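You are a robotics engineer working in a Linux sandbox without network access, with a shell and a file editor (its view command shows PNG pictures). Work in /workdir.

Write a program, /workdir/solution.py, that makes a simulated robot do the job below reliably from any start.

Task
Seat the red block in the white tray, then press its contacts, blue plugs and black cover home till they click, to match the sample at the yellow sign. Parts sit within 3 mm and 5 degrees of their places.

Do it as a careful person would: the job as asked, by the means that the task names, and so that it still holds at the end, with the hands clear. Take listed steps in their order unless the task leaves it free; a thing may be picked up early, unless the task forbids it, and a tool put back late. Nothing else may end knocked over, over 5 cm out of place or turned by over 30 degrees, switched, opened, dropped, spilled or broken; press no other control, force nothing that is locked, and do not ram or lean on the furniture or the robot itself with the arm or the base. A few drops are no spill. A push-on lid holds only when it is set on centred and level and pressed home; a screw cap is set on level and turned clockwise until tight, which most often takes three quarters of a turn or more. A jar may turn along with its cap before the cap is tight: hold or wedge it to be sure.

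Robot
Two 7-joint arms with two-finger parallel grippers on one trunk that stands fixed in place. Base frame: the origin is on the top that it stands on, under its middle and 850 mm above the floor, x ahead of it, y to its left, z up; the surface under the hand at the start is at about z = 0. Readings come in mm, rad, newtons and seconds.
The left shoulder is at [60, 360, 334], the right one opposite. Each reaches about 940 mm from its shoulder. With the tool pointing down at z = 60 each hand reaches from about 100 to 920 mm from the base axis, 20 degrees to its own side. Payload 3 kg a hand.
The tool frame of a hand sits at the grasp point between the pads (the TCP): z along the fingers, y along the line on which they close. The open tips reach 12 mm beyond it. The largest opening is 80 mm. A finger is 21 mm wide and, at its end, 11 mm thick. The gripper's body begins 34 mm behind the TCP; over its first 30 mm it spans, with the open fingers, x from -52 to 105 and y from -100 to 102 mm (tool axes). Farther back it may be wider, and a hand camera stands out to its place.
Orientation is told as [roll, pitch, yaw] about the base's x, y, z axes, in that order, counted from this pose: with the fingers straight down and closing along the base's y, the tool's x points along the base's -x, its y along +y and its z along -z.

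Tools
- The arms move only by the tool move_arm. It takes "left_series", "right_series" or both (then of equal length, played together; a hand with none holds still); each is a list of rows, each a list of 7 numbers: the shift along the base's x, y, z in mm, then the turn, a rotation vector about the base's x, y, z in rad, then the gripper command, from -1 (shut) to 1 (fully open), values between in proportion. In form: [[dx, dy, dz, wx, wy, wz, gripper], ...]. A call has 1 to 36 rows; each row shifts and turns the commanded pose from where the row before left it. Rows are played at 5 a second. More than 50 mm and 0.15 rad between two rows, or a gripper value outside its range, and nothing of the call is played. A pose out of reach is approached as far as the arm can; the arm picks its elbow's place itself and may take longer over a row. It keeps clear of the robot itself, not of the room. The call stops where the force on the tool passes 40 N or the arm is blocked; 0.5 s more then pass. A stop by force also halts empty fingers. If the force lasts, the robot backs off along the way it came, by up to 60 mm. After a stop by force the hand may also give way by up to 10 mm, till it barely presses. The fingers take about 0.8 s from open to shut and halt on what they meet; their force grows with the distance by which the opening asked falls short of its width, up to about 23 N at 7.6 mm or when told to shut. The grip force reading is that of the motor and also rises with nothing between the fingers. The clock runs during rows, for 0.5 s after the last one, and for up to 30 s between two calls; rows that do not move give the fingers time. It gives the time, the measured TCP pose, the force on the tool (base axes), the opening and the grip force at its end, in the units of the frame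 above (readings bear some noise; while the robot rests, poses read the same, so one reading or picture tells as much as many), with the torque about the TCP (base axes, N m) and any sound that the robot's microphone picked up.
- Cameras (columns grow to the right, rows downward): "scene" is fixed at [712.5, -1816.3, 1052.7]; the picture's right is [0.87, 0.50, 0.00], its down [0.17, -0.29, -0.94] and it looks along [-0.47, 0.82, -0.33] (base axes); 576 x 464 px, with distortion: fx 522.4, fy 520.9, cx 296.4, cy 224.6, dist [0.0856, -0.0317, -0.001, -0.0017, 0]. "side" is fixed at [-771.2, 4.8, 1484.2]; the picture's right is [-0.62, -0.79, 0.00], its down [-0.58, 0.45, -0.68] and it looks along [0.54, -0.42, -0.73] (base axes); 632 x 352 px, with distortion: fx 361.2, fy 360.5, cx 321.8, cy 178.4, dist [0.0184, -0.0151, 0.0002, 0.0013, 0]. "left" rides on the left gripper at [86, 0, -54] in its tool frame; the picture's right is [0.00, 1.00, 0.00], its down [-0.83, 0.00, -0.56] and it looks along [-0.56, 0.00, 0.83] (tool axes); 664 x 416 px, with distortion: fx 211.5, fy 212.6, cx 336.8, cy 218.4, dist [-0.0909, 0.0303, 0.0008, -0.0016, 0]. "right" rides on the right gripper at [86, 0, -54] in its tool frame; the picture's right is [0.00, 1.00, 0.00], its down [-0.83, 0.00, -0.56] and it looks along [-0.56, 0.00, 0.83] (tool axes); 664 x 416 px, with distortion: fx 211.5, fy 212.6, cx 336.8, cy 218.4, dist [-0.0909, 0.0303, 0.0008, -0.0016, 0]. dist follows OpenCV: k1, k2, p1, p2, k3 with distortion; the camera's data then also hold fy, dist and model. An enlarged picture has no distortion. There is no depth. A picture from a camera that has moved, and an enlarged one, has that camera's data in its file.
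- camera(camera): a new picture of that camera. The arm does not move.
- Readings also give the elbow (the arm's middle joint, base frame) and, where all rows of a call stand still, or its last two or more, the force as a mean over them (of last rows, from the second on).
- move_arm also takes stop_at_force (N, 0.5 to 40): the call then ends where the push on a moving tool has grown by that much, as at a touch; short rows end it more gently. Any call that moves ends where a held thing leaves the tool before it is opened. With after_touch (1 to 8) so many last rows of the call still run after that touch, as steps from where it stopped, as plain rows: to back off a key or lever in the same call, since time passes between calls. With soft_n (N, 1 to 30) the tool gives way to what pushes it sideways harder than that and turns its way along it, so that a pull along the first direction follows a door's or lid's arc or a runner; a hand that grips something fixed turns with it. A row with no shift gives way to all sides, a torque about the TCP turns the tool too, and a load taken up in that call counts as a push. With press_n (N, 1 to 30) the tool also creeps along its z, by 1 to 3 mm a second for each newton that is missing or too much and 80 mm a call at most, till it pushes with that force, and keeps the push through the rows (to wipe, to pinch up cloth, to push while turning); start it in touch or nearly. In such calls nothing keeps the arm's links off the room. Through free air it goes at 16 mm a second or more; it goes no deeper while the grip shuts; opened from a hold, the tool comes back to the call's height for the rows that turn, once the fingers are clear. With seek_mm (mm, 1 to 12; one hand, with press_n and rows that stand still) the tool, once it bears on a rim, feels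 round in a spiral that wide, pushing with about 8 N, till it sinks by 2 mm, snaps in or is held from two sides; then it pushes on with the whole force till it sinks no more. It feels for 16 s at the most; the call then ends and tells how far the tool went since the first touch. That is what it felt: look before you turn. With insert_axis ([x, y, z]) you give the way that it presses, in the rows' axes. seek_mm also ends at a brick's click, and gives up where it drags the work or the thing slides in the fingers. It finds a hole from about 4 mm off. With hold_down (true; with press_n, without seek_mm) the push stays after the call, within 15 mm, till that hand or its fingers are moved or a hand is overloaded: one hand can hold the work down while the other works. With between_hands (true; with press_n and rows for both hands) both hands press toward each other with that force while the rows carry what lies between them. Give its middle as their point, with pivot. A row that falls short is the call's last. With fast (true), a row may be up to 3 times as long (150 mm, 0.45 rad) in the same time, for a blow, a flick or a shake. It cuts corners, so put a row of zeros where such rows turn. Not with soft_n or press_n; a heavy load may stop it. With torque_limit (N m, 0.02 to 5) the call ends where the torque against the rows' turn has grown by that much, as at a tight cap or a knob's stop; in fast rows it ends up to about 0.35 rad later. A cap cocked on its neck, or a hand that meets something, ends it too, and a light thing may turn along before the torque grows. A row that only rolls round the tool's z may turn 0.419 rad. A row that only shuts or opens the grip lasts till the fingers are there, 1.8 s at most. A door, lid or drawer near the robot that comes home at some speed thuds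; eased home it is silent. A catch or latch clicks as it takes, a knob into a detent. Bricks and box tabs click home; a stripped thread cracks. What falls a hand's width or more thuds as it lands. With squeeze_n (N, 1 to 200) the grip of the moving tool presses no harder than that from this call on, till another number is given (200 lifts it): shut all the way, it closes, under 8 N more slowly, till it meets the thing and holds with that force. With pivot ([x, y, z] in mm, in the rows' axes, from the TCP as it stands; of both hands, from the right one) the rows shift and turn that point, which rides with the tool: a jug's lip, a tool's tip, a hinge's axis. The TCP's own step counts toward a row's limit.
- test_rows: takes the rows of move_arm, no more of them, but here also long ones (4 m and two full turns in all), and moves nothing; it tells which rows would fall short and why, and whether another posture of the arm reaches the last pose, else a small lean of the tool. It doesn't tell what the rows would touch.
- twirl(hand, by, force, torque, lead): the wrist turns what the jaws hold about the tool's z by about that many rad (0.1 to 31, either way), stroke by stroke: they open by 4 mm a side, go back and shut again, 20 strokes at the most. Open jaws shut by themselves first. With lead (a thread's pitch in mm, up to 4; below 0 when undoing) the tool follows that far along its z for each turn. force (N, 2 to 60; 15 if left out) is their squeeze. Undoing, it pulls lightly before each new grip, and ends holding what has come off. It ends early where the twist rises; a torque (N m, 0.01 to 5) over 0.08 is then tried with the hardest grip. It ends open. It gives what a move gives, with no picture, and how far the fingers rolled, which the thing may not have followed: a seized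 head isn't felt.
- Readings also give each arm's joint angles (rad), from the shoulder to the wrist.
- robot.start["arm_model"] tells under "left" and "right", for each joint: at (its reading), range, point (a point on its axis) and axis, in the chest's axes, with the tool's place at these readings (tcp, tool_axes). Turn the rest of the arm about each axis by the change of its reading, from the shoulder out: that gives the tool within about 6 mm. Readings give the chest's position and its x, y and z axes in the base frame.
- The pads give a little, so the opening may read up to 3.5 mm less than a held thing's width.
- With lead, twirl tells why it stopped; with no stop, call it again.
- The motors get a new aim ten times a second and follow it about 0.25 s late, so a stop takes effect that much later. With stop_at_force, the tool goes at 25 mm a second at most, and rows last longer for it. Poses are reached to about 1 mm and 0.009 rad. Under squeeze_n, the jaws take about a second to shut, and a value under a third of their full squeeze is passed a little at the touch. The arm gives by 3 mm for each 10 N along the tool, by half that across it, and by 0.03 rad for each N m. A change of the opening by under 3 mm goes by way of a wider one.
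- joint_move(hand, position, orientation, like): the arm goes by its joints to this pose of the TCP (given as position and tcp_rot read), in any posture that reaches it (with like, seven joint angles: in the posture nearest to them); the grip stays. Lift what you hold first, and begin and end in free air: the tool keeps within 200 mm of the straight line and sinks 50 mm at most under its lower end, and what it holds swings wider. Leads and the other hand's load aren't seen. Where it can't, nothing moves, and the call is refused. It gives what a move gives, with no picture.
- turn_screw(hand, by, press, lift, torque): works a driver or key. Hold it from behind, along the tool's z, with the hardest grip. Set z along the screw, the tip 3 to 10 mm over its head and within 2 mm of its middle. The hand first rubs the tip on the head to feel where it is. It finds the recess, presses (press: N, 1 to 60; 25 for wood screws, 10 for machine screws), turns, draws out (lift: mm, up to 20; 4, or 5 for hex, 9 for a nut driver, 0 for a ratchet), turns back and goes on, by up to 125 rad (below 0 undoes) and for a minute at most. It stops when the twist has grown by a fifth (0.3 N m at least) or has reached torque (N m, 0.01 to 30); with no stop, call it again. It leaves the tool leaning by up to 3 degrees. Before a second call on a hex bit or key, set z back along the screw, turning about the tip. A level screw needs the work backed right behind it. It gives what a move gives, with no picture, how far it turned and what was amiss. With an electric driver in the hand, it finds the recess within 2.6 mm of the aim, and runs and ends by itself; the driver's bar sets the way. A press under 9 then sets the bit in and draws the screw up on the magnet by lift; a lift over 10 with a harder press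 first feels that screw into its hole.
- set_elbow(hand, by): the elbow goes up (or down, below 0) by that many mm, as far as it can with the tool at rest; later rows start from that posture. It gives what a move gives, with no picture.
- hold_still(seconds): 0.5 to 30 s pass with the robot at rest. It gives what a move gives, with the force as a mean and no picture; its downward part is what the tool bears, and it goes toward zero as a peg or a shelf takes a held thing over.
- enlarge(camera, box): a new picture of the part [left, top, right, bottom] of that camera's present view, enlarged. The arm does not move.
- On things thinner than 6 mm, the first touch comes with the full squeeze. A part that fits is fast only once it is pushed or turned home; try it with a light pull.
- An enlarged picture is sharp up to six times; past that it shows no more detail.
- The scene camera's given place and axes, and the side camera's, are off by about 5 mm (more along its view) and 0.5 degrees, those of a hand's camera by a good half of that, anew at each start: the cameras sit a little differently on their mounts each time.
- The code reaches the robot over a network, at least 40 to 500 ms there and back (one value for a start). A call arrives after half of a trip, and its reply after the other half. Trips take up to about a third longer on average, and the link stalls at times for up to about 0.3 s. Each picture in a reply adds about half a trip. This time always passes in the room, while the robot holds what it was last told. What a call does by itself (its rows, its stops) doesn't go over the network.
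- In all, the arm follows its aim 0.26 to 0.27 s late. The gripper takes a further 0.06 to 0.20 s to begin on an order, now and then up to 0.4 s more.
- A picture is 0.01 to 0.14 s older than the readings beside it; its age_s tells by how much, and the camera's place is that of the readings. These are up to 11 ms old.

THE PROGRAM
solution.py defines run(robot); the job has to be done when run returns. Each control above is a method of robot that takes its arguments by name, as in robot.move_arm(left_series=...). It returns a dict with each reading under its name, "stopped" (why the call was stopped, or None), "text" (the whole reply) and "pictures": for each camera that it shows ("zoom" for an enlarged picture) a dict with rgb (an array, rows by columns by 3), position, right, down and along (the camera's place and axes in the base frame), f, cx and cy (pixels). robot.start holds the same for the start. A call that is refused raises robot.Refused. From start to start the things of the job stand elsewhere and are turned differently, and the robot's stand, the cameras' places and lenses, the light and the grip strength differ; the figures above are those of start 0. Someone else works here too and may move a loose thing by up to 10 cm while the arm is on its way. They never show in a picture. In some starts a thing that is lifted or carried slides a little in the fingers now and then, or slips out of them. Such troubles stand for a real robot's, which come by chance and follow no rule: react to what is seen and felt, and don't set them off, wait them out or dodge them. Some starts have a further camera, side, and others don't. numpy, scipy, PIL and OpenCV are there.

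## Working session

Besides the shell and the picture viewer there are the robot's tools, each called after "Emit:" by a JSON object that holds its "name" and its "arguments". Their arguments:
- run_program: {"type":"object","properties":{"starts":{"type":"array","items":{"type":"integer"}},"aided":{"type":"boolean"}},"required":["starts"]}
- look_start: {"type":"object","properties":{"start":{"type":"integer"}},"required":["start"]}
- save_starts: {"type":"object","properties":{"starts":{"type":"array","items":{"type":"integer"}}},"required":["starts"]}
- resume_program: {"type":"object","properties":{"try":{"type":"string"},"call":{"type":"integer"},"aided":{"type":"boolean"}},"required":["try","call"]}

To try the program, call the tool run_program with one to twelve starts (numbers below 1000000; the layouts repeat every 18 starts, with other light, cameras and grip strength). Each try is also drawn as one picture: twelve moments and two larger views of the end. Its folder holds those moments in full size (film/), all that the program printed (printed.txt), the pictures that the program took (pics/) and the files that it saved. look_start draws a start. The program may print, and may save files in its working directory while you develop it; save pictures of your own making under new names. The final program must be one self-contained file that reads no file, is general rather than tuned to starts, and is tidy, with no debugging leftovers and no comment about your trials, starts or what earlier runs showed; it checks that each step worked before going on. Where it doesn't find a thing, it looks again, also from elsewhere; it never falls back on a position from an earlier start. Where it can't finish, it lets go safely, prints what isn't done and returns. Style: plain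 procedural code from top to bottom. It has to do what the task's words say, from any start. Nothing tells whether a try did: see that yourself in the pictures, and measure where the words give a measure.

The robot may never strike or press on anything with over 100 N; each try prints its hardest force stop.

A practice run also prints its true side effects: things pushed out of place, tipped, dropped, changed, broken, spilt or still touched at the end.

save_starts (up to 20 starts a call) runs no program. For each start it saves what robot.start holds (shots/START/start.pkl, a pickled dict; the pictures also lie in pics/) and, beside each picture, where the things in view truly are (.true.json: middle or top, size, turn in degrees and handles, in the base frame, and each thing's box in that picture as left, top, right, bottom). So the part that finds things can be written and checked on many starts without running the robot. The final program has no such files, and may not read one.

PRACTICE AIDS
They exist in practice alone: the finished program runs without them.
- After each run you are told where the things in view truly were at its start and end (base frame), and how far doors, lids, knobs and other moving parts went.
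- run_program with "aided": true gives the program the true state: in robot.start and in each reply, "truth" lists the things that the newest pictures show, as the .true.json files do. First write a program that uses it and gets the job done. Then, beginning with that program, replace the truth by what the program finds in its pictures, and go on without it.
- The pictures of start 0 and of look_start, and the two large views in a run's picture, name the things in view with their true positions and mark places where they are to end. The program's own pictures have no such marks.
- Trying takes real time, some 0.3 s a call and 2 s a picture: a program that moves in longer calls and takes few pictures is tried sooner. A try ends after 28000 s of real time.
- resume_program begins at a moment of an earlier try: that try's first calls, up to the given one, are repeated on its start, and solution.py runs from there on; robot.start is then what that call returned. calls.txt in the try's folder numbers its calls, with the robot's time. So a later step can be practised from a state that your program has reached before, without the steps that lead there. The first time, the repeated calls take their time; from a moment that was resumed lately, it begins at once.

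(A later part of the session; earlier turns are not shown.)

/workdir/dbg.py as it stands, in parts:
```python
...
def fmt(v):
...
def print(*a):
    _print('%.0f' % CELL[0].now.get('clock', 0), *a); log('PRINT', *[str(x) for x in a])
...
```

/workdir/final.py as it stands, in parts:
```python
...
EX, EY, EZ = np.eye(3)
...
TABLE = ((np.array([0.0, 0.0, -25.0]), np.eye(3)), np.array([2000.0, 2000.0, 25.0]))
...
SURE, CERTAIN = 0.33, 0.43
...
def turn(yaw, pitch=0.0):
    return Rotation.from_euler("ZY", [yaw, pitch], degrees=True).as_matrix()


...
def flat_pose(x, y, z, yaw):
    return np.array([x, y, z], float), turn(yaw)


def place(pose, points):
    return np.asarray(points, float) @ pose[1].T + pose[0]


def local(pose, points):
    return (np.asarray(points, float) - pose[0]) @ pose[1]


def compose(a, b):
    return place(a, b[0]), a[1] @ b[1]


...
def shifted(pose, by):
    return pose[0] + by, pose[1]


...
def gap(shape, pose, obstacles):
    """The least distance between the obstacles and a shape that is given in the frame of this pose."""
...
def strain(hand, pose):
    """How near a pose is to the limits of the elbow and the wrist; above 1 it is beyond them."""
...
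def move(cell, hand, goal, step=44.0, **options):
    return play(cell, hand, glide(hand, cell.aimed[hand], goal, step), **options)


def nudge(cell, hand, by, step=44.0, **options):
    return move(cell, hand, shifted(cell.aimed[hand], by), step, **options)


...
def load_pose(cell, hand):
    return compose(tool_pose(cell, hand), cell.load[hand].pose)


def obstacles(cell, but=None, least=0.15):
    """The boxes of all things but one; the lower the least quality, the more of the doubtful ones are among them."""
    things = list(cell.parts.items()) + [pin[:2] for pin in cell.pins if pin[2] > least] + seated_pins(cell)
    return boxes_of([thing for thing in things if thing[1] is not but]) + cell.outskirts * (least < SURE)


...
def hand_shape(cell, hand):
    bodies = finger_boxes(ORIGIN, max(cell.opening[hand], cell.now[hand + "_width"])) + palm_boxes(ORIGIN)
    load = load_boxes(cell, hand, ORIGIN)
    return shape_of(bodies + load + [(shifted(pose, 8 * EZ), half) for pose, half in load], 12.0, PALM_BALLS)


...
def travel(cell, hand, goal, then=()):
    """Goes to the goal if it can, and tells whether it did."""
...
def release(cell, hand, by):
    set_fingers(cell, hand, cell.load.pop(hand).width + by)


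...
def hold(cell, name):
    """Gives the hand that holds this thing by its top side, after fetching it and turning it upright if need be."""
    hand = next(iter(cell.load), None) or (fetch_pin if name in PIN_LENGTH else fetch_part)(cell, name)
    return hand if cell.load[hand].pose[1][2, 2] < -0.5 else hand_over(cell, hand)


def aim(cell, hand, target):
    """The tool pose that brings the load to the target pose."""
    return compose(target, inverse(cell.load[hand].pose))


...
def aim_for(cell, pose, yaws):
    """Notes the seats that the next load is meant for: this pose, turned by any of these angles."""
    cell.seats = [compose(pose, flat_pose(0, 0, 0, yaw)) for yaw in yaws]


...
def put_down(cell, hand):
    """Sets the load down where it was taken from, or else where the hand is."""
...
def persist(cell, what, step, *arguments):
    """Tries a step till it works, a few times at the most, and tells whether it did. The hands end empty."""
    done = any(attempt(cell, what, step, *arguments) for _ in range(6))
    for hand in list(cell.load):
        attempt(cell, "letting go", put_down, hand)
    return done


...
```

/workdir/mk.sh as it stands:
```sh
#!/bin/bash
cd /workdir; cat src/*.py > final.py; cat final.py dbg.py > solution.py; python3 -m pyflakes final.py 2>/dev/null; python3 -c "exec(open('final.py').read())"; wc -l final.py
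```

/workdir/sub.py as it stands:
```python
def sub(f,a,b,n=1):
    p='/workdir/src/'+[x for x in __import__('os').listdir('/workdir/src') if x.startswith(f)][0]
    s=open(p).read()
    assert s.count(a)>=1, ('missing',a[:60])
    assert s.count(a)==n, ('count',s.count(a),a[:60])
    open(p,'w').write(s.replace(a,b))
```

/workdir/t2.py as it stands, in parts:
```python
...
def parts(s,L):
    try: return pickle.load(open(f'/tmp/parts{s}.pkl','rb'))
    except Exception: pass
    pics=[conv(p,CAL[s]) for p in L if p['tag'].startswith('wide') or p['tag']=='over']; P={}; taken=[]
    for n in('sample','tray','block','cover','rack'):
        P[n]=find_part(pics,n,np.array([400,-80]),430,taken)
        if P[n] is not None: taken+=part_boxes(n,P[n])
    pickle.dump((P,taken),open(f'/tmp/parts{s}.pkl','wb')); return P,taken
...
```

```bash
cd /workdir && cat src/e_look.py
```

```text
# ---------------------------------------------------------------- looking

def camera_pose(picture):
    axes = np.stack([picture["right"], picture["down"], picture["along"]], axis=1)
    return np.array(picture["position"], float), Rotation.from_matrix(axes).as_matrix()


def note_mount(cell, hand, picture):
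    """Adds a picture's pose to the running mean of where the camera sits on the tool."""
    cell.photos[hand] += 1
    mount = compose(inverse(tool_pose(cell, hand)), camera_pose(picture))
    cell.mount[hand] = blend(cell.mount.get(hand, mount), mount, 1 / cell.photos[hand])


def photograph(cell, hand, points):
    """An enlarged picture of the part of the hand camera's view that holds these points."""
    lens = cell.robot.start["pictures"][hand]
    rays = local(compose(tool_pose(cell, hand), cell.mount[hand]), points)
    rays = (rays[:, :2] / np.maximum(rays[:, 2:], 1.0)).clip(-1.5, 1.5)
    uv = rays * (1 + lens["dist"][0] * (rays ** 2).sum(1, keepdims=True).clip(0, 1)) * lens["f"] + [lens["cx"], lens["cy"]]
    size = np.array(lens["rgb"].shape[1::-1])
    low, high = np.clip(uv.min(0), 0, size - 40), np.clip(uv.max(0), 40, size)
    shot = cell.robot.enlarge(camera=hand, box=[int(round(v)) for v in (*low, *high)])["pictures"]["zoom"]
    note_mount(cell, hand, shot)
    given, rgb = camera_pose(shot), shot["rgb"].astype(np.float32)
    tool = compose(given, inverse(cell.mount[hand]))
    screens = finger_boxes(tool, cell.now[hand + "_width"]) + palm_boxes(tool)[:1]
    sharpness = shot["f"] / np.linalg.norm(np.mean(points, axis=0) - given[0])
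    return {"rgb": rgb, "edges": edge_field(rgb, max(1.1, 0.6 * sharpness)), "f": shot["f"],
            "centre": np.array([shot["cx"], shot["cy"]]), "given": given, "tool": tool, "screens": screens,
            "load": [(body[0], body[1] + 2.0) for body in load_boxes(cell, hand, tool)],
            "pose": compose(given, cell.correction.get(hand, ORIGIN))}


def around(pose, x, y, low, high):
    return corners(box(pose, (-x, -y, low), (x, y, high)))


def view_pose(cell, hand, target, yaw, pitch, distance):
    """The tool pose from which the camera has the target in the middle of its free view."""
    tool = tool_at(np.zeros(3), yaw, pitch)
    eye = compose(tool, cell.mount[hand])
    return shifted(tool, target - eye[0] - distance * unit(eye[1] @ [0, -0.25, 1]))


def look_from(cell, hand, poses, points, count):
    """Pictures of these points from the first few of the poses that are clear, in reach and well apart."""
    pics = []
    for pose in poses:
        if len(pics) == count:
            break
        fresh = not near_any(place(pose, cell.mount[hand][0]), [pic["given"][0] for pic in pics], 85)
        if fresh and gap(hand_shape(cell, hand), pose, obstacles(cell)) > 20 and travel(cell, hand, pose):
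            pics.append(photograph(cell, hand, points))
    return pics


def in_sight(cell, hand, tool, points):
    """Tells for each point whether the camera would see it, past the fingers and their load, with the tool at this pose."""
    eye = compose(tool, cell.mount[hand])
    x, y, z = local(eye, points).T
    screens = finger_boxes(tool, max(cell.opening[hand], cell.now[hand + "_width"])) + load_boxes(cell, hand, tool)
    hidden = blocked([(pose, half + 5) for pose, half in screens], eye[0], points)
    return (abs(x) < z) & (-0.8 * z < y) & (y < 0.5 * z) & ~hidden


def close_views(cell, hand, spot):
    """Tool poses from which the camera sees this spot from close by, the handiest first."""
    tool, parts, views = tool_pose(cell, hand), boxes_of(cell.parts.items()), []
    yaw = heading(spot - SHOULDER[hand]) + EASY_YAW[hand] + to_polar(hand, tool)[5]
    for twist, pitch, back, side in itertools.product(
            range(-135, 181, 45), (0, -20, 20), (90, 30, 140), (60, -60, 0, 130, -130)):
        eye = spot + turn(yaw + twist) @ [-back, side, 175.0]
        pose = tool_at(np.zeros(3), yaw + twist, pitch)
        pose = shifted(pose, eye - place(pose, cell.mount[hand][0]))
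        if in_sight(cell, hand, pose, spot + 20 * np.array([EX, EY, -EX, -EY])).all() and not blocked(parts, eye, spot):
            turning = abs(to_polar(hand, pose)[5] - to_polar(hand, tool)[5])
            views.append((turning / 90 + abs(pitch) / 15 + abs(np.hypot(back, side) - 110) / 25
                          + 3 * strain(hand, pose) ** 4 + np.linalg.norm(pose[0] - tool[0]) / 1000, pose))
    return [pose for _, pose in sorted(views, key=lambda view: view[0]) if strain(hand, pose) < 0.97]


def hands_for(cell, spot):
    """Both hands: first the one at work, unless its camera is unchecked or the other is much nearer to this spot."""
    return sorted(SHOULDER, key=lambda hand: (hand not in cell.correction,
                                              np.linalg.norm(spot - SHOULDER[hand]) - 330 * (hand == cell.hand)))


def inspect(cell, spot, points):
    """Two close pictures of these points, from different sides."""
    for hand in hands_for(cell, spot):
        use_hand(cell, hand)
        pics = look_from(cell, hand, close_views(cell, hand, spot), points, 2)
        if len(pics) == 2:
            return pics
    return []


def views_of(cell, hand, target, angles):
    easy = heading(target - SHOULDER[hand]) + EASY_YAW[hand]
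    return [view_pose(cell, hand, target, easy + yaw, pitch, distance) for yaw, pitch, distance in angles]


def mark_position(pic, pose, mark):
    """Where the picture shows the tray's yellow dot (mark 0) or the recess of one of its screws."""
    radius, step = (4.5, 0.15) if mark == 0 else (1.4, 0.15)
    grid = place(pose, ground_grid(TRAY_MARKS[mark], 2 * radius + 2.4, step, TRAY_MARKS[mark][2]))
    rgb = sample(pic["rgb"], project(pic, grid))
    signal = rgb[..., :2].mean(-1) - rgb[..., 2] if mark == 0 else -rgb.mean(-1)
    r = np.linalg.norm(ground_grid((0, 0), round(1.8 * radius / step) * step, step, 0.0), axis=-1)
    disc, near = np.clip((radius - r) / 0.5 + 0.5, 0, 1), r < 1.6 * radius
    score = cv2.matchTemplate(signal, ((disc - disc[near].mean()) * near).astype(np.float32), cv2.TM_CCORR)
    top = np.maximum(score - (score.max() - 0.1 * np.ptp(score)), 0)
    i, j = np.array(ndimage.center_of_mass(top)) + len(r) // 2
    return project(pic, sample(grid.astype(np.float32), np.array([j, i])))


def calibrate(cell, hand):
    """Finds how the hand's camera really sits on its mount, from the empty tray's marks seen from several sides.

    Each further attempt looks from other sides.
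    """
    use_hand(cell, hand)
    centre, aside = place(cell.parts["tray"], [0, 0, 24]), 12 * cell.checks[hand] * (-1) ** cell.checks[hand]
    cell.checks[hand] += 1
    angles = [(-100, 0, 200), (0, 30, 220), (100, 0, 190), (10, 0, 170), (-55, 10, 220), (55, 10, 220), (-20, 15, 260)]
    views = views_of(cell, hand, centre, np.add(angles, [aside, 0, 0]))
    seen = []
    for pic in look_from(cell, hand, views, around(cell.parts["tray"], 84, 56, 24, 24), 4):
        guesses = [pose for z in range(-12, 13, 6)
                   for _, pose in part_guesses([pic], "tray", flat_pose(*centre[:2], z, 0), 110, 2)]
        tray = best_part([pic], "tray", guesses, (5, 5, 5, 1, 1, 5), ())
        if tray is not None:
            cell.parts["tray"] = flat_pose(*tray[0][:2], 0, heading(tray[1][:, 0]))
            shown = in_view(pic, place(tray, TRAY_MARKS))
            seen += [(pic, mark, mark_position(pic, tray, mark)) for mark in np.flatnonzero(shown)]

    def unpack(x):
        return (x[:3], Rotation.from_rotvec(x[3:6] / 1000).as_matrix()), flat_pose(*x[6:8], 0, x[8])

    def misses(x):
        correction, tray = unpack(x)
        marks = place(tray, TRAY_MARKS)
        errors = [(project(dict(pic, pose=compose(pic["given"], correction)), marks[mark]) - uv)
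                  * np.linalg.norm(marks[mark] - pic["given"][0]) / pic["f"] for pic, mark, uv in seen]
        return np.r_[np.ravel(errors), x[:3] / 30, x[3:6] / 50]

    x = np.r_[np.zeros(6), cell.parts["tray"][0][:2], heading(cell.parts["tray"][1][:, 0])]
    for loss in ("soft_l1", "cauchy"):
        x = least_squares(misses, x, loss=loss, f_scale=0.2).x
    if (np.linalg.norm(misses(x)[:-6].reshape(-1, 2), axis=1) < 0.5).sum() < 10:
        raise Trouble("the tray's marks were not seen well enough to check the camera")
    cell.correction[hand], cell.parts["tray"] = unpack(x)


def note_part(cell, name, pose):
    cell.parts[name] = pose
    if name == "block" and cell.joined:
        cell.parts["tray"] = shifted(pose, -POCKET_FLOOR * EZ)


def find_parts(cell, pics, names, centre, half):
    for name in names:
        pair = ("tray", "block") if cell.joined and name == "block" else (name,)
        others = [part for part in cell.parts.items() if part[0] not in pair]
        heights = (0.0, -COVER_TABS) if name == "cover" else (POCKET_FLOOR * (len(pair) - 1),)
        pose = find_part(pics, name, centre, half, boxes_of(others), heights)
        if pose is not None:
            note_part(cell, name, pose)


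def get_bearings(cell):
    """Finds the tray, the sample and the block from high above the table, and checks the right camera."""
    rest(cell, "left")
    move(cell, "right", at_height(cell.aimed["right"], 300.0))
    cell.parts.clear()
    wanted = ("tray", "sample", "block")
    spots = [(400, -50, 45), (450, -300, 0), (400, 150, 45), (550, -50, 20), (330, -100, 90)]
    for x, y, yaw in np.roll(spots, cell.checks["right"], axis=0):
        spot = flat_pose(x, y, 0, yaw)
        view = view_pose(cell, "right", spot[0], yaw, 14, 480)
        for pic in look_from(cell, "right", [view], around(spot, 260, 470, 0, 0), 1):
            find_parts(cell, [pic], ["tray"], spot[0], 430)
            if "tray" in cell.parts:
                find_parts(cell, [pic], ["sample", "block"], spot[0], 430)
        if all(name in cell.parts for name in wanted):
            cell.area = work_area(cell)
            cell.outskirts = outskirts(cell)
            return calibrate(cell, "right")
    raise Trouble("not found: " + ", ".join(name for name in wanted if name not in cell.parts))


def overlook(cell, area, half, height, count):
    """Pictures of a patch of the table from places round it; each call uses other places."""
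    cell.surveys += 1
    hand, poses = cell.hand, []
    area = min((area, compose(area, flat_pose(0, 0, 0, 180))),
               key=lambda frame: abs(to_polar(hand, tool_at(frame[0], heading(frame[1][:, 0])))[5]))
    for angle in 47.0 * cell.surveys + np.array([0, 180, 90, 270, 45, 225, 135, 315]):
        offset = turn(angle) @ EX * [0.25, 0.45, 0] * height + height * EZ
        tool = tool_at(np.zeros(3), heading(area[1][:, 0]), 19 + np.degrees(np.arctan2(offset[0], height)))
        poses.append(shifted(tool, place(area, offset) - place(tool, cell.mount[hand][0])))
    pics = look_from(cell, hand, poses, around(area, *half, 0, 40), count)
    return pics if len(pics) > 1 else []


def in_bounds(cell, spot):
    """Whether a spot lies in the work area, where a hand can get at it."""
    return (spot[0] > 60 and distance_to(cell.outskirts, spot) > 30 and distance_to(trunk_boxes(), spot) > 45
            and distance_to(sign_boxes(cell.parts["sample"]), spot) > 15)


def visits(pin, spots):
    return sum(np.linalg.norm(middle(*pin[:2]) - spot) < 10 for spot in spots)


def note_pins(cell, pics, centre, half, count, least):
    """Replaces what is known of the loose pins in this square by what the pictures show."""
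    known = [pose for kind, pose, _ in cell.pins if np.abs(middle(kind, pose) - centre)[:2].max() < half]
    found = [pin for pin in find_pins(pics, centre, half, cell.parts, seated_pins(cell), count, known)
             if in_bounds(cell, middle(*pin[:2])) and pin[2] > (SURE if visits(pin, cell.in_vain) else least)]
    fresh = [middle(*pin[:2]) for pin in found]
    cell.pins = found + [pin for pin in cell.pins if np.abs(middle(*pin[:2]) - centre)[:2].max() > half - 12
                         and not near_any(middle(*pin[:2]), fresh, 10)]


def near_any(point, others, distance):
    return any(np.linalg.norm(point - other) < distance for other in others)


def work_area(cell):
    """A frame in the middle of the table's used part, with y along the row of parts and x away from the robot."""
    row = cell.parts["sample"][0] - cell.parts["block"][0]
    centre, across = cell.parts["block"][0] + 0.45 * row, unit(np.cross(row, EZ))
    across *= np.sign(across @ centre)
    return flat_pose(*(centre - 40 * across)[:2], 0, heading(across))


def outskirts(cell):
    """Boxes that stand for whatever else may be on the table round the work area."""
    low, high = sorted(local(cell.area, cell.parts[name][0])[1] for name in ("block", "sample"))
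    return [box(cell.area, (x0, y0, -50), (x1, y1, 150)) for x0, x1, y0, y1 in (
        (-900, -280, -900, 900), (280, 900, -900, 900), (-280, 280, -900, low - 140), (-280, 280, high + 140, 900))]


def missing_parts(cell):
    held = [load.name for load in cell.load.values()]
    return [name for name in ("block", "cover") if name not in cell.parts and name not in held]


def survey(cell):
    """Looks for the parts and pins anew, over the whole work area at once."""
    use_hand(cell, "right")
    pics = overlook(cell, cell.area, (210, 330), 390, 4)
    if pics:
        held = [load.name for load in cell.load.values()] + ["sample"] + ["tray"] * cell.joined
        find_parts(cell, pics, [name for name in SIZE if name not in held], cell.area[0], 360)
        note_pins(cell, pics, cell.area[0], 290, 24, 0.1)


def search_patch(cell, spot):
    """Looks more closely round one spot, also for parts that do not lie flat."""
    use_hand(cell, hands_for(cell, spot)[0])
    pics = overlook(cell, (spot * [1, 1, 0], cell.area[1]), (130, 150), 290, 3)
    if pics:
        find_parts(cell, pics, missing_parts(cell), spot, 190)
        for name in missing_parts(cell):
            pose = find_propped_part(pics, name, spot, cell.parts["sample"])
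            if pose is not None:
                cell.parts[name] = pose
        note_pins(cell, pics, spot, 135, 14, 0.15)


def search(cell):
    """Looks where something was lost; else over the whole work area, at once or patch by patch in turn."""
    if cell.lost is not None:
        spot, cell.lost = cell.lost, None
        return search_patch(cell, spot)
    cell.searches += 1
    if cell.searches > 9:
        raise Trouble("it was not found")
    if cell.searches % 3:
        survey(cell)
    else:
        for x, y in ((-120, 230), (-120, 0), (-120, -230), (120, -230), (120, 0), (120, 230)):
            search_patch(cell, place(cell.area, [x, y, 0]))


def read_sample(cell):
    """Notes the kind of pin in each hole of the sample."""
    pose = cell.parts["sample"]
    target, front = place(pose, [0, 0, 50]), heading(pose[1][:, 1])
    for hand in ("right", "left"):
        use_hand(cell, hand)
        poses = [view_pose(cell, hand, target, front + yaw, pitch, 220) for yaw, pitch in (
            (180, 34), (100, 0), (-100, 0), (60, 0), (-60, 0), (0, 0), (140, 20), (-140, 20))]
        pics = look_from(cell, hand, poses, around(pose, 78, 48, 24, 66), 2)
        pose = find_part(pics, "sample", target, 90) if pics else None
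        if pose is not None:
            cell.parts["sample"] = pose
            cell.pattern = [pin_kind(pics, compose(pose, (hole + 4.5 * EZ, np.eye(3))), sign_boxes(pose)) for hole in HOLES]
            return
        pose = cell.parts["sample"]
    raise Trouble("the sample could not be read")
```

```bash
cd /workdir && cat test_flip.py; cat dbg.py; cat src/a_head.py; sed -n 140,400p src/d_motion.py
```

```text
def flip_it(cell):
    if 'cover' not in cell.parts: search(cell)
    pose = cell.parts['cover']
    pics = inspect(cell, place(pose, [0, 0, 22]), around(pose, 72, 62, 0, 40))
    pose = cell.parts['cover'] = best_part(pics, 'cover', [pose], (5, 5, 0.5, 0.01, 0.01, 5), ())
    grasps = [(c, shifted(t, 7 * EZ), o) for c, t, o in underside_grasps(pose)]
    hand, tool = hover_over(cell, 'cover', pose, grasps)
    move(cell, hand, tool, 8.0, stop_at_force=4.0)
    cell.parts.pop('cover')
    close_on(cell, hand, 'cover', compose(pose, (32.5 * EZ, np.diag([1., -1, -1]))), pose[0])
    hand = hand_over(cell, hand)
    goals = [(0.0, hand, aim(cell, hand, flat_pose(*pose[0][:2], 0, heading(pose[1][:, 0]) + a)), 60) for a in (0, 180, 30, -30, 150, 210, 60, -60, 120, 240, 90, 270)]
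    ok = any(travel(cell, hand, shifted(t, 30 * EZ), [t]) for _, t, _ in ranked(cell, goals, None))
    print('flip placed', ok)
    if ok: cell.lost = set_down(cell, hand)[0]
    else: put_down(cell, hand)
    nudge(cell, hand, 40 * EZ)
    cell.grips.clear()
_mr = make_room
def make_room(cell):
    attempt(cell, 'FLIP', flip_it)
    _mr(cell)
    attempt(cell, 'FLIP2', flip_it)
def read_sample(cell): cell.pattern = []


# ======== development wrappers (not part of the final program)
import pickle, time, traceback
np.set_printoptions(precision=1, suppress=True, linewidth=200)
LOGF = open('trace.txt', 'w'); PICS = []; CELL = []; T0 = time.time()
def fmt(v):
    if isinstance(v, tuple) and len(v) == 2 and isinstance(v[1], np.ndarray) and v[1].shape == (3, 3):
        e = Rotation.from_matrix(v[1] if v[1][2, 2] > 0 else v[1] @ TOOL_DOWN).as_euler('ZYX', degrees=True)
        return '<%s|%s>' % (' '.join('%.1f' % x for x in v[0]), ' '.join('%.1f' % x for x in e))
    if isinstance(v, SimpleNamespace): return '.'
    if isinstance(v, dict): return 'pic%d' % v['id'] if 'id' in v else '{..}'
    if isinstance(v, (list, tuple)): return '[' + ','.join(fmt(x) for x in v[:14]) + ']'
    if isinstance(v, np.ndarray): return str(v) if v.size < 7 else 'arr'
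    if isinstance(v, float): return '%.2f' % v
    return str(v)
def log(*a):
    c = CELL[0].now.get('clock', 0) if CELL else 0
    LOGF.write('%6.1f ' % c + ' '.join(x if isinstance(x, str) else fmt(x) for x in a) + '\n'); LOGF.flush()
def wrap_fn(name, before=None, after=None):
    f = globals()[name]
    def g(*a, **k):
        if before: before(*a, **k)
        r = f(*a, **k)
        if after: after(r, *a, **k)
        return r
    globals()[name] = g
_print = print
def print(*a):
    _print('%.0f' % CELL[0].now.get('clock', 0), *a); log('PRINT', *[str(x) for x in a])
LAST = {}
def _note(c, r):
    CELL or CELL.append(c); LAST['text'] = r['text']
wrap_fn('note', _note)
def _play(r, c, h, poses, **o):
    t = tool_pose(c, h); extra = [l[:70] for l in LAST['text'].split('\n') if not l.startswith(('left', 'right', 'chest', 'clock', 'truth'))]
    log('  play', h[0], len(poses), str(o.get('stop_at_force', '')), t, 'err', t[0] - poses[-1][0], 'F', np.array(c.now[h + '_contact_force']), 'w', c.now[h + '_width'], 'e%.0f' % _elb(c, h), np.array(c.now[h + '_elbow']).round(), str(extra or ''))
wrap_fn('play', None, _play)
def _photo(p, c, h, pts):
    p['id'] = len(PICS); PICS.append({k: (cv2.imencode('.png', v.astype(np.uint8))[1] if k == 'rgb' else v) for k, v in p.items() if k != 'edges'}); PICS[-1]['sharp'] = p['f'] / np.linalg.norm(np.mean(pts, axis=0) - p['given'][0])
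    PICS[-1]['state'] = dict(pins=list(c.pins), parts=dict(c.parts), seated=dict(c.seated), load={k: dict(vars(v)) for k, v in c.load.items()}, hand=h, truth=c.now.get('truth'))
    log('  photo', p['id'], h[0], 'settle', p['tool'][0] - tool_pose(c, h)[0])
wrap_fn('photograph', None, _photo)
wrap_fn('way_to', None, lambda r, c, h, g, then=(): r is None and log('  noway', h[0], g, 'strain', float(max(strain(h, p) for p in (g, *then))), LAST.pop('test', '')[:400].replace('\n', ' ')))
wrap_fn('find_part', None, lambda r, pics, n, *a, **k: log(' find_part', pics, n, r, r and float(quality(pics, model_of(n), r))))
wrap_fn('find_pins', None, lambda r, pics, *a: log(' find_pins', pics, ' '.join('%s%s:%.2f' % (k[0], fmt(np.r_[middle(k, p), tilt(p)]), q) for k, p, q in r)))
FP = []
wrap_fn('find_pins', lambda pics, c, h, parts, s, n, g: FP.append((CELL[0].now["clock"], [p["id"] for p in pics], c, h, dict(parts), n, list(g))))
wrap_fn('calibrate', None, lambda r, c, h: log('calib', h, c.correction[h], c.parts['tray']))
wrap_fn('hover_over', None, lambda r, c, n, p, *a: log(' grasp', n, p, r, c.opening[r[0]]))
wrap_fn('read_sample', None, lambda r, c: log('pattern', c.pattern))
wrap_fn('close_on', None, lambda r, c, h, *a: log(' closed', c.load[h].pose, c.load[h].width))
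wrap_fn('measure_load', None, lambda r, c, h: log(' held', c.load[h].pose))
wrap_fn('feel_in', None, lambda r, c, h, *a: log(' feel', str([l[:200] for l in LAST['text'].split('\n') if not l.startswith(('left', 'right', 'chest', 'clock', 'truth'))])))
def _elb(c, h):
    side = unit(np.cross(EZ, tool_pose(c, h)[0] - SHOULDER[h])); return float((c.now[h + '_elbow'] - SHOULDER[h]) @ side)
_re = raise_elbow
def raise_elbow(c, h, allowed):
    e0, t0 = _elb(c, h), c.now['clock']; _re(c, h, allowed)
    if c.now['clock'] != t0: log(' elbow', e0, '->', _elb(c, h), np.array(c.now[h + '_elbow']), str(c.now['stopped']))
wrap_fn('refit_base', None, lambda r, c, p, n: log(' base', p, c.parts[n], float(quality([p], model_of(n), c.parts[n], boxes_of(seated_pins(c))))))
wrap_fn('best_part', None, lambda r, pics, n, g, sp, sc: len(g) == 1 and log(' best_part', pics, n, r, r and float(quality(pics, model_of(n), r, sc))))
wrap_fn('find_propped_part', None, lambda r, pics, n, *a: log(' propped', pics, n, r, r and float(quality(pics, model_of(n), r))))
wrap_fn('unwind', lambda c, h: abs(c.now[h + '_joint angles'][2]) > 1.2 and log(' unwind', h, str(c.now[h + '_joint angles'])), lambda r, c, h: 'joint' in LAST.get('op', '') and log(' unwound', LAST.pop('op'), str(c.now[h + '_joint angles']), str(c.now['stopped'])))
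wrap_fn('lower', None, lambda r, *a: log(' lower', float(r)))
for _n in ('seat_block', 'seat_pin', 'seat_cover', 'survey', 'search_patch', 'hand_over', 'put_down', 'press_pin', 'clear_cover', 'lift_out', 'push_out'):
    wrap_fn(_n, lambda c, *a, _n=_n, **k: log('==', _n, *a, 'real %.0f cpu %.0f' % (time.time() - T0, time.process_time())))
_run = run
class Spy:
    def __init__(self, r): self.r = r
    def __getattr__(self, k): return getattr(self.r, k)
    def joint_move(self, **k):
        LAST['op'] = 'joint'; return self.r.joint_move(**k)
    def test_rows(self, **k):
        r = self.r.test_rows(**k); LAST['test'] = 'n%d ' % len(list(k.values())[0]) + r['text']; return r
def run(robot):
    try: _run(Spy(robot))
    finally:
        pickle.dump(PICS, open('pics.pkl', 'wb')); pickle.dump(FP, open('fp.pkl', 'wb')); _print('real %.0f cpu %.0f pics %d clicks %d' % (time.time() - T0, time.process_time(), len(PICS), CELL[0].clicks))
"""Assemble the connector: block into the tray, then contacts, plugs and cover, as in the sample.

Units are mm and degrees. A pose is a pair (position, rotation matrix). A box is a pair
(pose, half sizes). Things are found by matching their edges in the hand cameras' pictures.
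"""
import contextlib
import heapq
import itertools
import re
from types import SimpleNamespace

import cv2
import numpy as np
from scipy import fft, ndimage
from scipy.optimize import least_squares
from scipy.spatial.transform import Rotation

EX, EY, EZ = np.eye(3)
ORIGIN = (np.zeros(3), np.eye(3))
TABLE = ((np.array([0.0, 0.0, -25.0]), np.eye(3)), np.array([2000.0, 2000.0, 25.0]))
CLUTTER = ((np.array([0.0, 0.0, 19.0]), np.eye(3)), TABLE[1])
BOX_SIGNS = np.array([[x, y, z] for x in (-1, 1) for y in (-1, 1) for z in (-1, 1)])
BOX_EDGES = [(a, a | bit) for a in range(8) for bit in (1, 2, 4) if not a & bit]
TOOL_DOWN = np.diag([-1.0, 1.0, -1.0])
SHOULDER = {"left": np.array([60.0, 360.0, 334.0]), "right": np.array([60.0, -360.0, 334.0])}
EASY_YAW = {"left": -45.0, "right": 45.0}
OTHER = {"left": "right", "right": "left"}
REST = {"left": (565.0, 565.0, 420.0), "right": (565.0, -565.0, 420.0)}
MEETING = (460.0, 0.0, 230.0)
PALM_BALLS = np.array([[0, 53, -80.0], [0, -53, -80.0], [0, 0, -105.0]])
BALL_RADIUS = 57.5
HOVER_HEIGHT = 62.0
SURE, CERTAIN = 0.33, 0.43

# The parts, each in its own frame: origin under its middle, yellow key dot towards -x, -y.
SIZE = {"tray": (140, 84, 24), "sample": (140, 84, 24), "block": (104, 50, 24),
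        "cover": (111, 50, 20), "rack": (256, 30, 20)}
HOLES = np.array([[x, y, 24.0] for y in (-12.5, 12.5) for x in (-37.5, -12.5, 12.5, 37.5)])
TRAY_MARKS = np.array([[-58, -32, 24.0], [-61, 33, 24.15], [61, 33, 24.15], [61, -33, 24.15]])
KEY_DOT = {"tray": TRAY_MARKS[0], "sample": TRAY_MARKS[0], "block": np.array([-45.6, -17.0, 24.0])}
RACK_HOLES = np.array([[x, 0, 4.0] for x in range(-112, 113, 32)])
FEET_IN_HOLES = {"rack": RACK_HOLES, "block": HOLES - 15 * EZ, "cover": HOLES - 20 * EZ, "tray": HOLES[:0]}
POCKET_FLOOR = 15.0
COVER_SEAT = 30.0
COVER_TABS = 12.5
TOPPLED = 38.0
TIP_RADIUS, SHANK, SHANK_RADIUS, COLLAR_TOP, COLLAR_RADIUS = 2.5, 16.0, 3.4, 18.6, 5.9
PIN_LENGTH = {"silver": 42.0, "gold": 42.0, "blue": 38.0}
PIN_RADIUS = {"silver": 4.0, "gold": 3.0, "blue": 4.0}
FINGERTIPS_AT = {"block": 10.5, "cover": 5.0, "silver": 22.0, "gold": 22.0, "blue": 21.5}


# ---------------------------------------------------------------- geometry

def unit(v):
    return v / np.maximum(np.linalg.norm(v, axis=-1, keepdims=True), 1e-9)


def turn(yaw, pitch=0.0):
    return Rotation.from_euler("ZY", [yaw, pitch], degrees=True).as_matrix()


def heading(v):
    return np.degrees(np.arctan2(v[1], v[0]))


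def wrap(angle):
    return (angle + 180.0) % 360.0 - 180.0


def angle_between(a, b):
    return np.degrees(np.arccos(np.clip(unit(a) @ unit(b), -1, 1)))


def swing(a, b):
    """The smallest rotation that takes the direction a to b."""
    return Rotation.from_rotvec(unit(np.cross(a, b)) * angle_between(a, b), degrees=True).as_matrix()


def flat_pose(x, y, z, yaw):
    return np.array([x, y, z], float), turn(yaw)


def place(pose, points):
    return np.asarray(points, float) @ pose[1].T + pose[0]


def local(pose, points):
    return (np.asarray(points, float) - pose[0]) @ pose[1]


def compose(a, b):
    return place(a, b[0]), a[1] @ b[1]


def inverse(pose):
    return -pose[0] @ pose[1], pose[1].T


def shifted(pose, by):
    return pose[0] + by, pose[1]


def at_height(pose, z):
    return shifted(pose, max(z - pose[0][2], 0.0) * EZ)


def blend(a, b, share):
    by = Rotation.from_matrix(b[1] @ a[1].T).as_rotvec()
    return a[0] + share * (b[0] - a[0]), Rotation.from_rotvec(share * by).as_matrix() @ a[1]


def tilt(pose):
    return angle_between(pose[1][:, 2], EZ)


def box(pose, low, high):
    low, high = np.array(low, float), np.array(high, float)
    return (place(pose, (low + high) / 2), pose[1]), (high - low) / 2


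def corners(body, margin=0.0):
    return place(body[0], BOX_SIGNS * (body[1] + margin))


def distance_to(bodies, points):
    """The distance of each point from the nearest box, below zero inside one."""
    nearest = np.full(np.shape(points)[:-1], np.inf)
    for pose, half in bodies:
        out = np.abs(local(pose, points)) - half
        gap = np.linalg.norm(np.maximum(out, 0), axis=-1) + np.minimum(out.max(-1), 0)
        nearest = np.minimum(nearest, gap)
    return nearest


def blocked(bodies, eye, points):
    """Tells for each point whether a box lies between it and the eye."""
    ways = (points - eye).reshape(-1, 3).T
    hit = np.zeros(ways.shape[1], bool)
    for pose, half in bodies:
        start, way = local(pose, eye), pose[1].T @ ways + 1e-9
        a, b = (-half - start)[:, None] / way, (half - start)[:, None] / way
        enter, leave = np.minimum(a, b).max(0), np.maximum(a, b).min(0)
        hit |= (enter < leave) & (enter < 1) & (leave > 0)
    return hit.reshape(points.shape[:-1])


def finger_boxes(tool, opening):
    bodies = []
    for side in (-1, 1):
        for inner, outer, front, back in ((0, 11.5, 12, -9), (6, 18, -9, -16), (6, 26, -16, -36)):
            y = sorted([side * (opening / 2 + inner), side * (opening / 2 + outer)])
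            bodies.append(box(tool, (-10.5, y[0], back), (10.5, y[1], front)))
    return bodies


def palm_boxes(tool):
    return [box(tool, (low, -side, back), (high, side, front)) for low, high, side, back, front in (
        (-32, 32, 104, -104, -33), (-53, 110, 19, -104, -43), (-50, 50, 50, -200, -102), (-75, 0, 75, -145, -104))]


def trunk_boxes():
    return [box(ORIGIN, (-60, -60, 0), (60, 60, 330))] + [
        box((SHOULDER[hand] * [1, 1, 0], np.eye(3)), (-150, -75, 0), (72, 75, 140)) for hand in SHOULDER]


def sign_boxes(sample_pose):
    return [box(sample_pose, (-67, 42, 0), (67, 46, 125))]


def thing_boxes(name, pose):
    if name in PIN_LENGTH:
        top = PIN_LENGTH[name]
        return [box(pose, (-r, -r, low), (r, r, high)) for r, low, high in (
            (3.0, 0, SHANK), (5.2, SHANK, COLLAR_TOP), (0.87 * PIN_RADIUS[name], COLLAR_TOP, top - 2), (1.5, top - 2, top))]
    x, y, z = SIZE[name]
    bodies = [box(pose, (-x / 2, -y / 2, 0), (x / 2, y / 2, z))]
    if name == "sample":
        bodies += [box(pose, (-56, -25, 0), (56, 25, 50)), box(pose, (-42, -17, 0), (42, 17, 65))] + sign_boxes(pose)
    return bodies


def boxes_of(things):
    return [body for name, pose in things for body in thing_boxes(name, pose)]


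def edge_points(bodies, spacing):
    points = []
    for body in bodies:
        ends = corners(body)
        for a, b in BOX_EDGES:
            points.append(np.linspace(ends[a], ends[b], 2 + int(np.linalg.norm(ends[b] - ends[a]) / spacing)))
    return np.concatenate(points)


def shape_of(bodies, spacing, balls=PALM_BALLS[:0]):
    """Boxes and balls, ready for measuring gaps: the boxes, and points with their radii."""
    points = edge_points(bodies, spacing)
    return bodies, np.vstack([points, balls]), np.r_[np.zeros(len(points)), np.full(len(balls), BALL_RADIUS)]


PALM = shape_of(palm_boxes(ORIGIN), 8.0, PALM_BALLS)


def gap(shape, pose, obstacles):
    """The least distance between the obstacles and a shape that is given in the frame of this pose."""
    bodies, points, radii = shape[0], place(pose, shape[1]), shape[2]
    low, high = (points - radii[:, None]).min(0) - 40, (points + radii[:, None]).max(0) + 40
    near = [b for b in obstacles if (np.abs(b[0][0] - (low + high) / 2) < (high - low) / 2 + np.abs(b[0][1]) @ b[1]).all()]
    if not near:
        return 40.0
    tips = local(pose, np.concatenate([corners(b) for b in near]))
    return min(40.0, (distance_to(near, points) - radii).min(), distance_to(bodies, tips).min())


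def way_to(cell, hand, goal, then=()):
    """The route to the goal, or None unless it and the poses that are to follow are in reach.

    A shortfall on leaving the present place does not count, since every route begins like that.
    """
    if max(strain(hand, pose) for pose in (goal, *then)) > 1:
        return None
    poses = route(cell, hand, goal)
    trial = poses + [pose for a, b in zip((goal, *then), then) for pose in glide(hand, a, b)]
    rows = rows_for(cell, hand, trial[::-1][::len(trial) // 36 + 1][::-1])
    short = re.search(r"fall short\D*([\d, ]*)", cell.robot.test_rows(**{hand + "_series": rows})["text"])
    return poses if not short or len(poses) > 3 and short[1].strip() in ("1", "2", "1, 2") else None


def raise_elbow(cell, hand, allowed):
    """Brings the elbow back up when it has swung out to one side by more than is allowed."""
    side = unit(np.cross(EZ, place(tool_pose(cell, hand), -210 * EZ) - SHOULDER[hand]))
    if abs((cell.now[hand + "_elbow"] - SHOULDER[hand]) @ side) > allowed:
        note(cell, cell.robot.set_elbow(hand=hand, by=150))


def unwind(cell, hand):
    """Brings an arm back to its plain posture when its upper arm has wound round its own axis."""
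    joints, side = cell.now[hand + "_joint angles"], -np.sign(SHOULDER[hand][1])
    if abs(joints[2]) < 1.2:
        return
    move(cell, hand, at_height(cell.aimed[hand], 240.0))
    _, bearing, _, _, _, twist = np.radians(to_polar(hand, tool_pose(cell, hand)))
    plain = [side * bearing, joints[1] * np.cos(joints[2]), 0, joints[3], 0, joints[5], -side * twist - np.pi / 4]
    with contextlib.suppress(cell.robot.Refused):
        note(cell, cell.robot.joint_move(hand=hand, position=list(cell.now[hand + "_position"]),
                                         orientation=list(cell.now[hand + "_tcp_rot"]), like=list(map(float, plain))))
    cell.aimed[hand] = tool_pose(cell, hand)


def travel(cell, hand, goal, then=()):
    """Goes to the goal if it can, and tells whether it did."""
    poses = way_to(cell, hand, goal, then)
    if poses is None:
        return False
    shape, things = hand_shape(cell, hand), obstacles(cell)
    tight = len(poses) > 1 and gap(shape, goal, things) < 10
    while tight and len(poses) > 1 and gap(shape, poses[-1], things) < 10:
        del poses[-1]
    if play(cell, hand, poses) or tight and move(cell, hand, goal, 8.0, stop_at_force=6.0):
        raise Trouble("the arm was stopped on its way")
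    raise_elbow(cell, hand, 120)
    return np.linalg.norm(tool_pose(cell, hand)[0] - goal[0]) < 15


def rest(cell, hand):
    """Takes the hand out of the way, to where the upper arm stands upright and the elbow stays clear of the room."""
    goal = tool_at(REST[hand], heading(REST[hand] - SHOULDER[hand]) + EASY_YAW[hand])
    if np.linalg.norm(tool_pose(cell, hand)[0] - goal[0]) > 40:
        raise_elbow(cell, hand, 50)
        if play(cell, hand, route(cell, hand, goal)):
            raise Trouble("the arm was stopped on its way")


def use_hand(cell, hand):
    """Makes this the hand at work, and sends the other to rest."""
    rest(cell, OTHER[hand])
    cell.hand = hand
    unwind(cell, hand)


def effort(hand, pose):
    """The strain at a pose and on the way down to it."""
    return max(strain(hand, pose), strain(hand, at_height(pose, 115.0)))


def crossing(hand, pose):
    """How far a pose lies within the room that the other arm needs round its own base."""
    return max(0, 270 - np.linalg.norm((pose[0] - SHOULDER[OTHER[hand]])[:2]))


def ranked(cell, options, touching, room=0.8, later_cost=lambda hand, pose: 0.0):
    """Of the options (cost, hand, tool pose, opening), those with room for the hand, the best first."""
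    queue, fingers = [], {}
    firm, sure = (obstacles(cell, touching, least) + [TABLE] for least in (1.0, SURE))
    possible = obstacles(cell, touching)
    for index, (cost, hand, pose, opening) in enumerate(options):
        turning = abs(to_polar(hand, pose)[5] - to_polar(hand, tool_pose(cell, hand))[5])
        load = effort(hand, pose)
        if load < 1:
            cost += 3 * load ** 4 + turning / 120 + crossing(hand, pose) / 15
            cost += 3 * (hand != cell.hand) + 20 * (hand not in cell.correction)
            heapq.heappush(queue, (cost, index, False))
    refused = []
    while queue:
        cost, index, measured = heapq.heappop(queue)
        _, hand, pose, opening = options[index]
        if not measured:
            if opening not in fingers:
                fingers[opening] = shape_of(finger_boxes(ORIGIN, opening), 4.0)
            if gap(PALM, pose, firm) > 1.5 and gap(PALM, pose, sure) > -3 and gap(fingers[opening], pose, sure) > room:
                tips, body = gap(fingers[opening], pose, possible), gap(PALM, pose, possible)
                cost += 0.6 * max(0, 8 - tips) + 0.3 * max(0, 12 - body) + 4 * (min(tips, body) < room)
                heapq.heappush(queue, (cost + later_cost(hand, pose), index, True))
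        elif not any(other == hand and np.abs(pose[1] - rotation).max() < 0.19 for other, rotation in refused):
            yield hand, pose, opening
            refused.append((hand, pose[1]))
```

```bash
cd /workdir && python3 - <<'E'
from sub import sub
sub('d', "cell.lost = (start[0] + tool[0]) / 2", "cell.lost = tool[0] + np.clip(start[0] - tool[0], -40, 40)")
E
cat > test_topple.py <<'E'

def spoil(cell, mode):
    rng = np.random.default_rng(int(cell.robot.start['pictures']['right']['rgb'].sum()) + mode)
    aim_for(cell, flat_pose(*cell.vacated[0][:2], 0, 0), range(0, 360, 45))
    hand = hold(cell, 'cover')
    tray = cell.parts['tray']; goals = []
    rx = lambda a: Rotation.from_rotvec(a * EX, degrees=True).as_matrix()
    if mode == 0:
        for yaw in rng.permutation(np.arange(0, 360, 20)):
            for roll in (46, -46):
                for z in range(20, 60, 4):
                    goals.append((cell.vacated[0] * [1, 1, 0] + z * EZ, turn(yaw) @ rx(roll)))
    else:
        sides = sorted((1, -1), key=lambda s: -local(cell.area, place(tray, [0, 100 * s, 0]))[0])
        y = rng.uniform(52, 60)
        for s in sides:
            for yaw in (0, 180):
                for z in range(26, 60, 3):
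                    goals.append(compose(tray, (np.array([rng.uniform(-10, 10), s * y, z]), rx(-12 * s) @ turn(yaw))))
    shape = hand_shape(cell, hand)
    for g in goals:
        t = aim(cell, hand, g)
        if strain(hand, t) < 0.97 and gap(shape, t, obstacles(cell, None, SURE) + [TABLE]) > 1 and travel(cell, hand, shifted(t, 40 * EZ), [t]):
            move(cell, hand, t, 8.0, stop_at_force=4.0)
            print('SPOIL', mode, fmt(load_pose(cell, hand)))
            cell.lost = load_pose(cell, hand)[0]
            release(cell, hand, 25.0)
            nudge(cell, hand, 50 * EZ)
            cell.grips.clear()
            return
    print('SPOIL none'); put_down(cell, hand)
_mr = make_room
def make_room(cell):
    for mode in (0, 1):
        persist(cell, 'SPOIL', spoil, mode)
def read_sample(cell): cell.pattern = []
E
./mk.sh && cat final.py dbg.py test_topple.py > solution.py && python3 -m pyflakes solution.py
```

```text
1793 final.py
python3.13: No module named pyflakes
```

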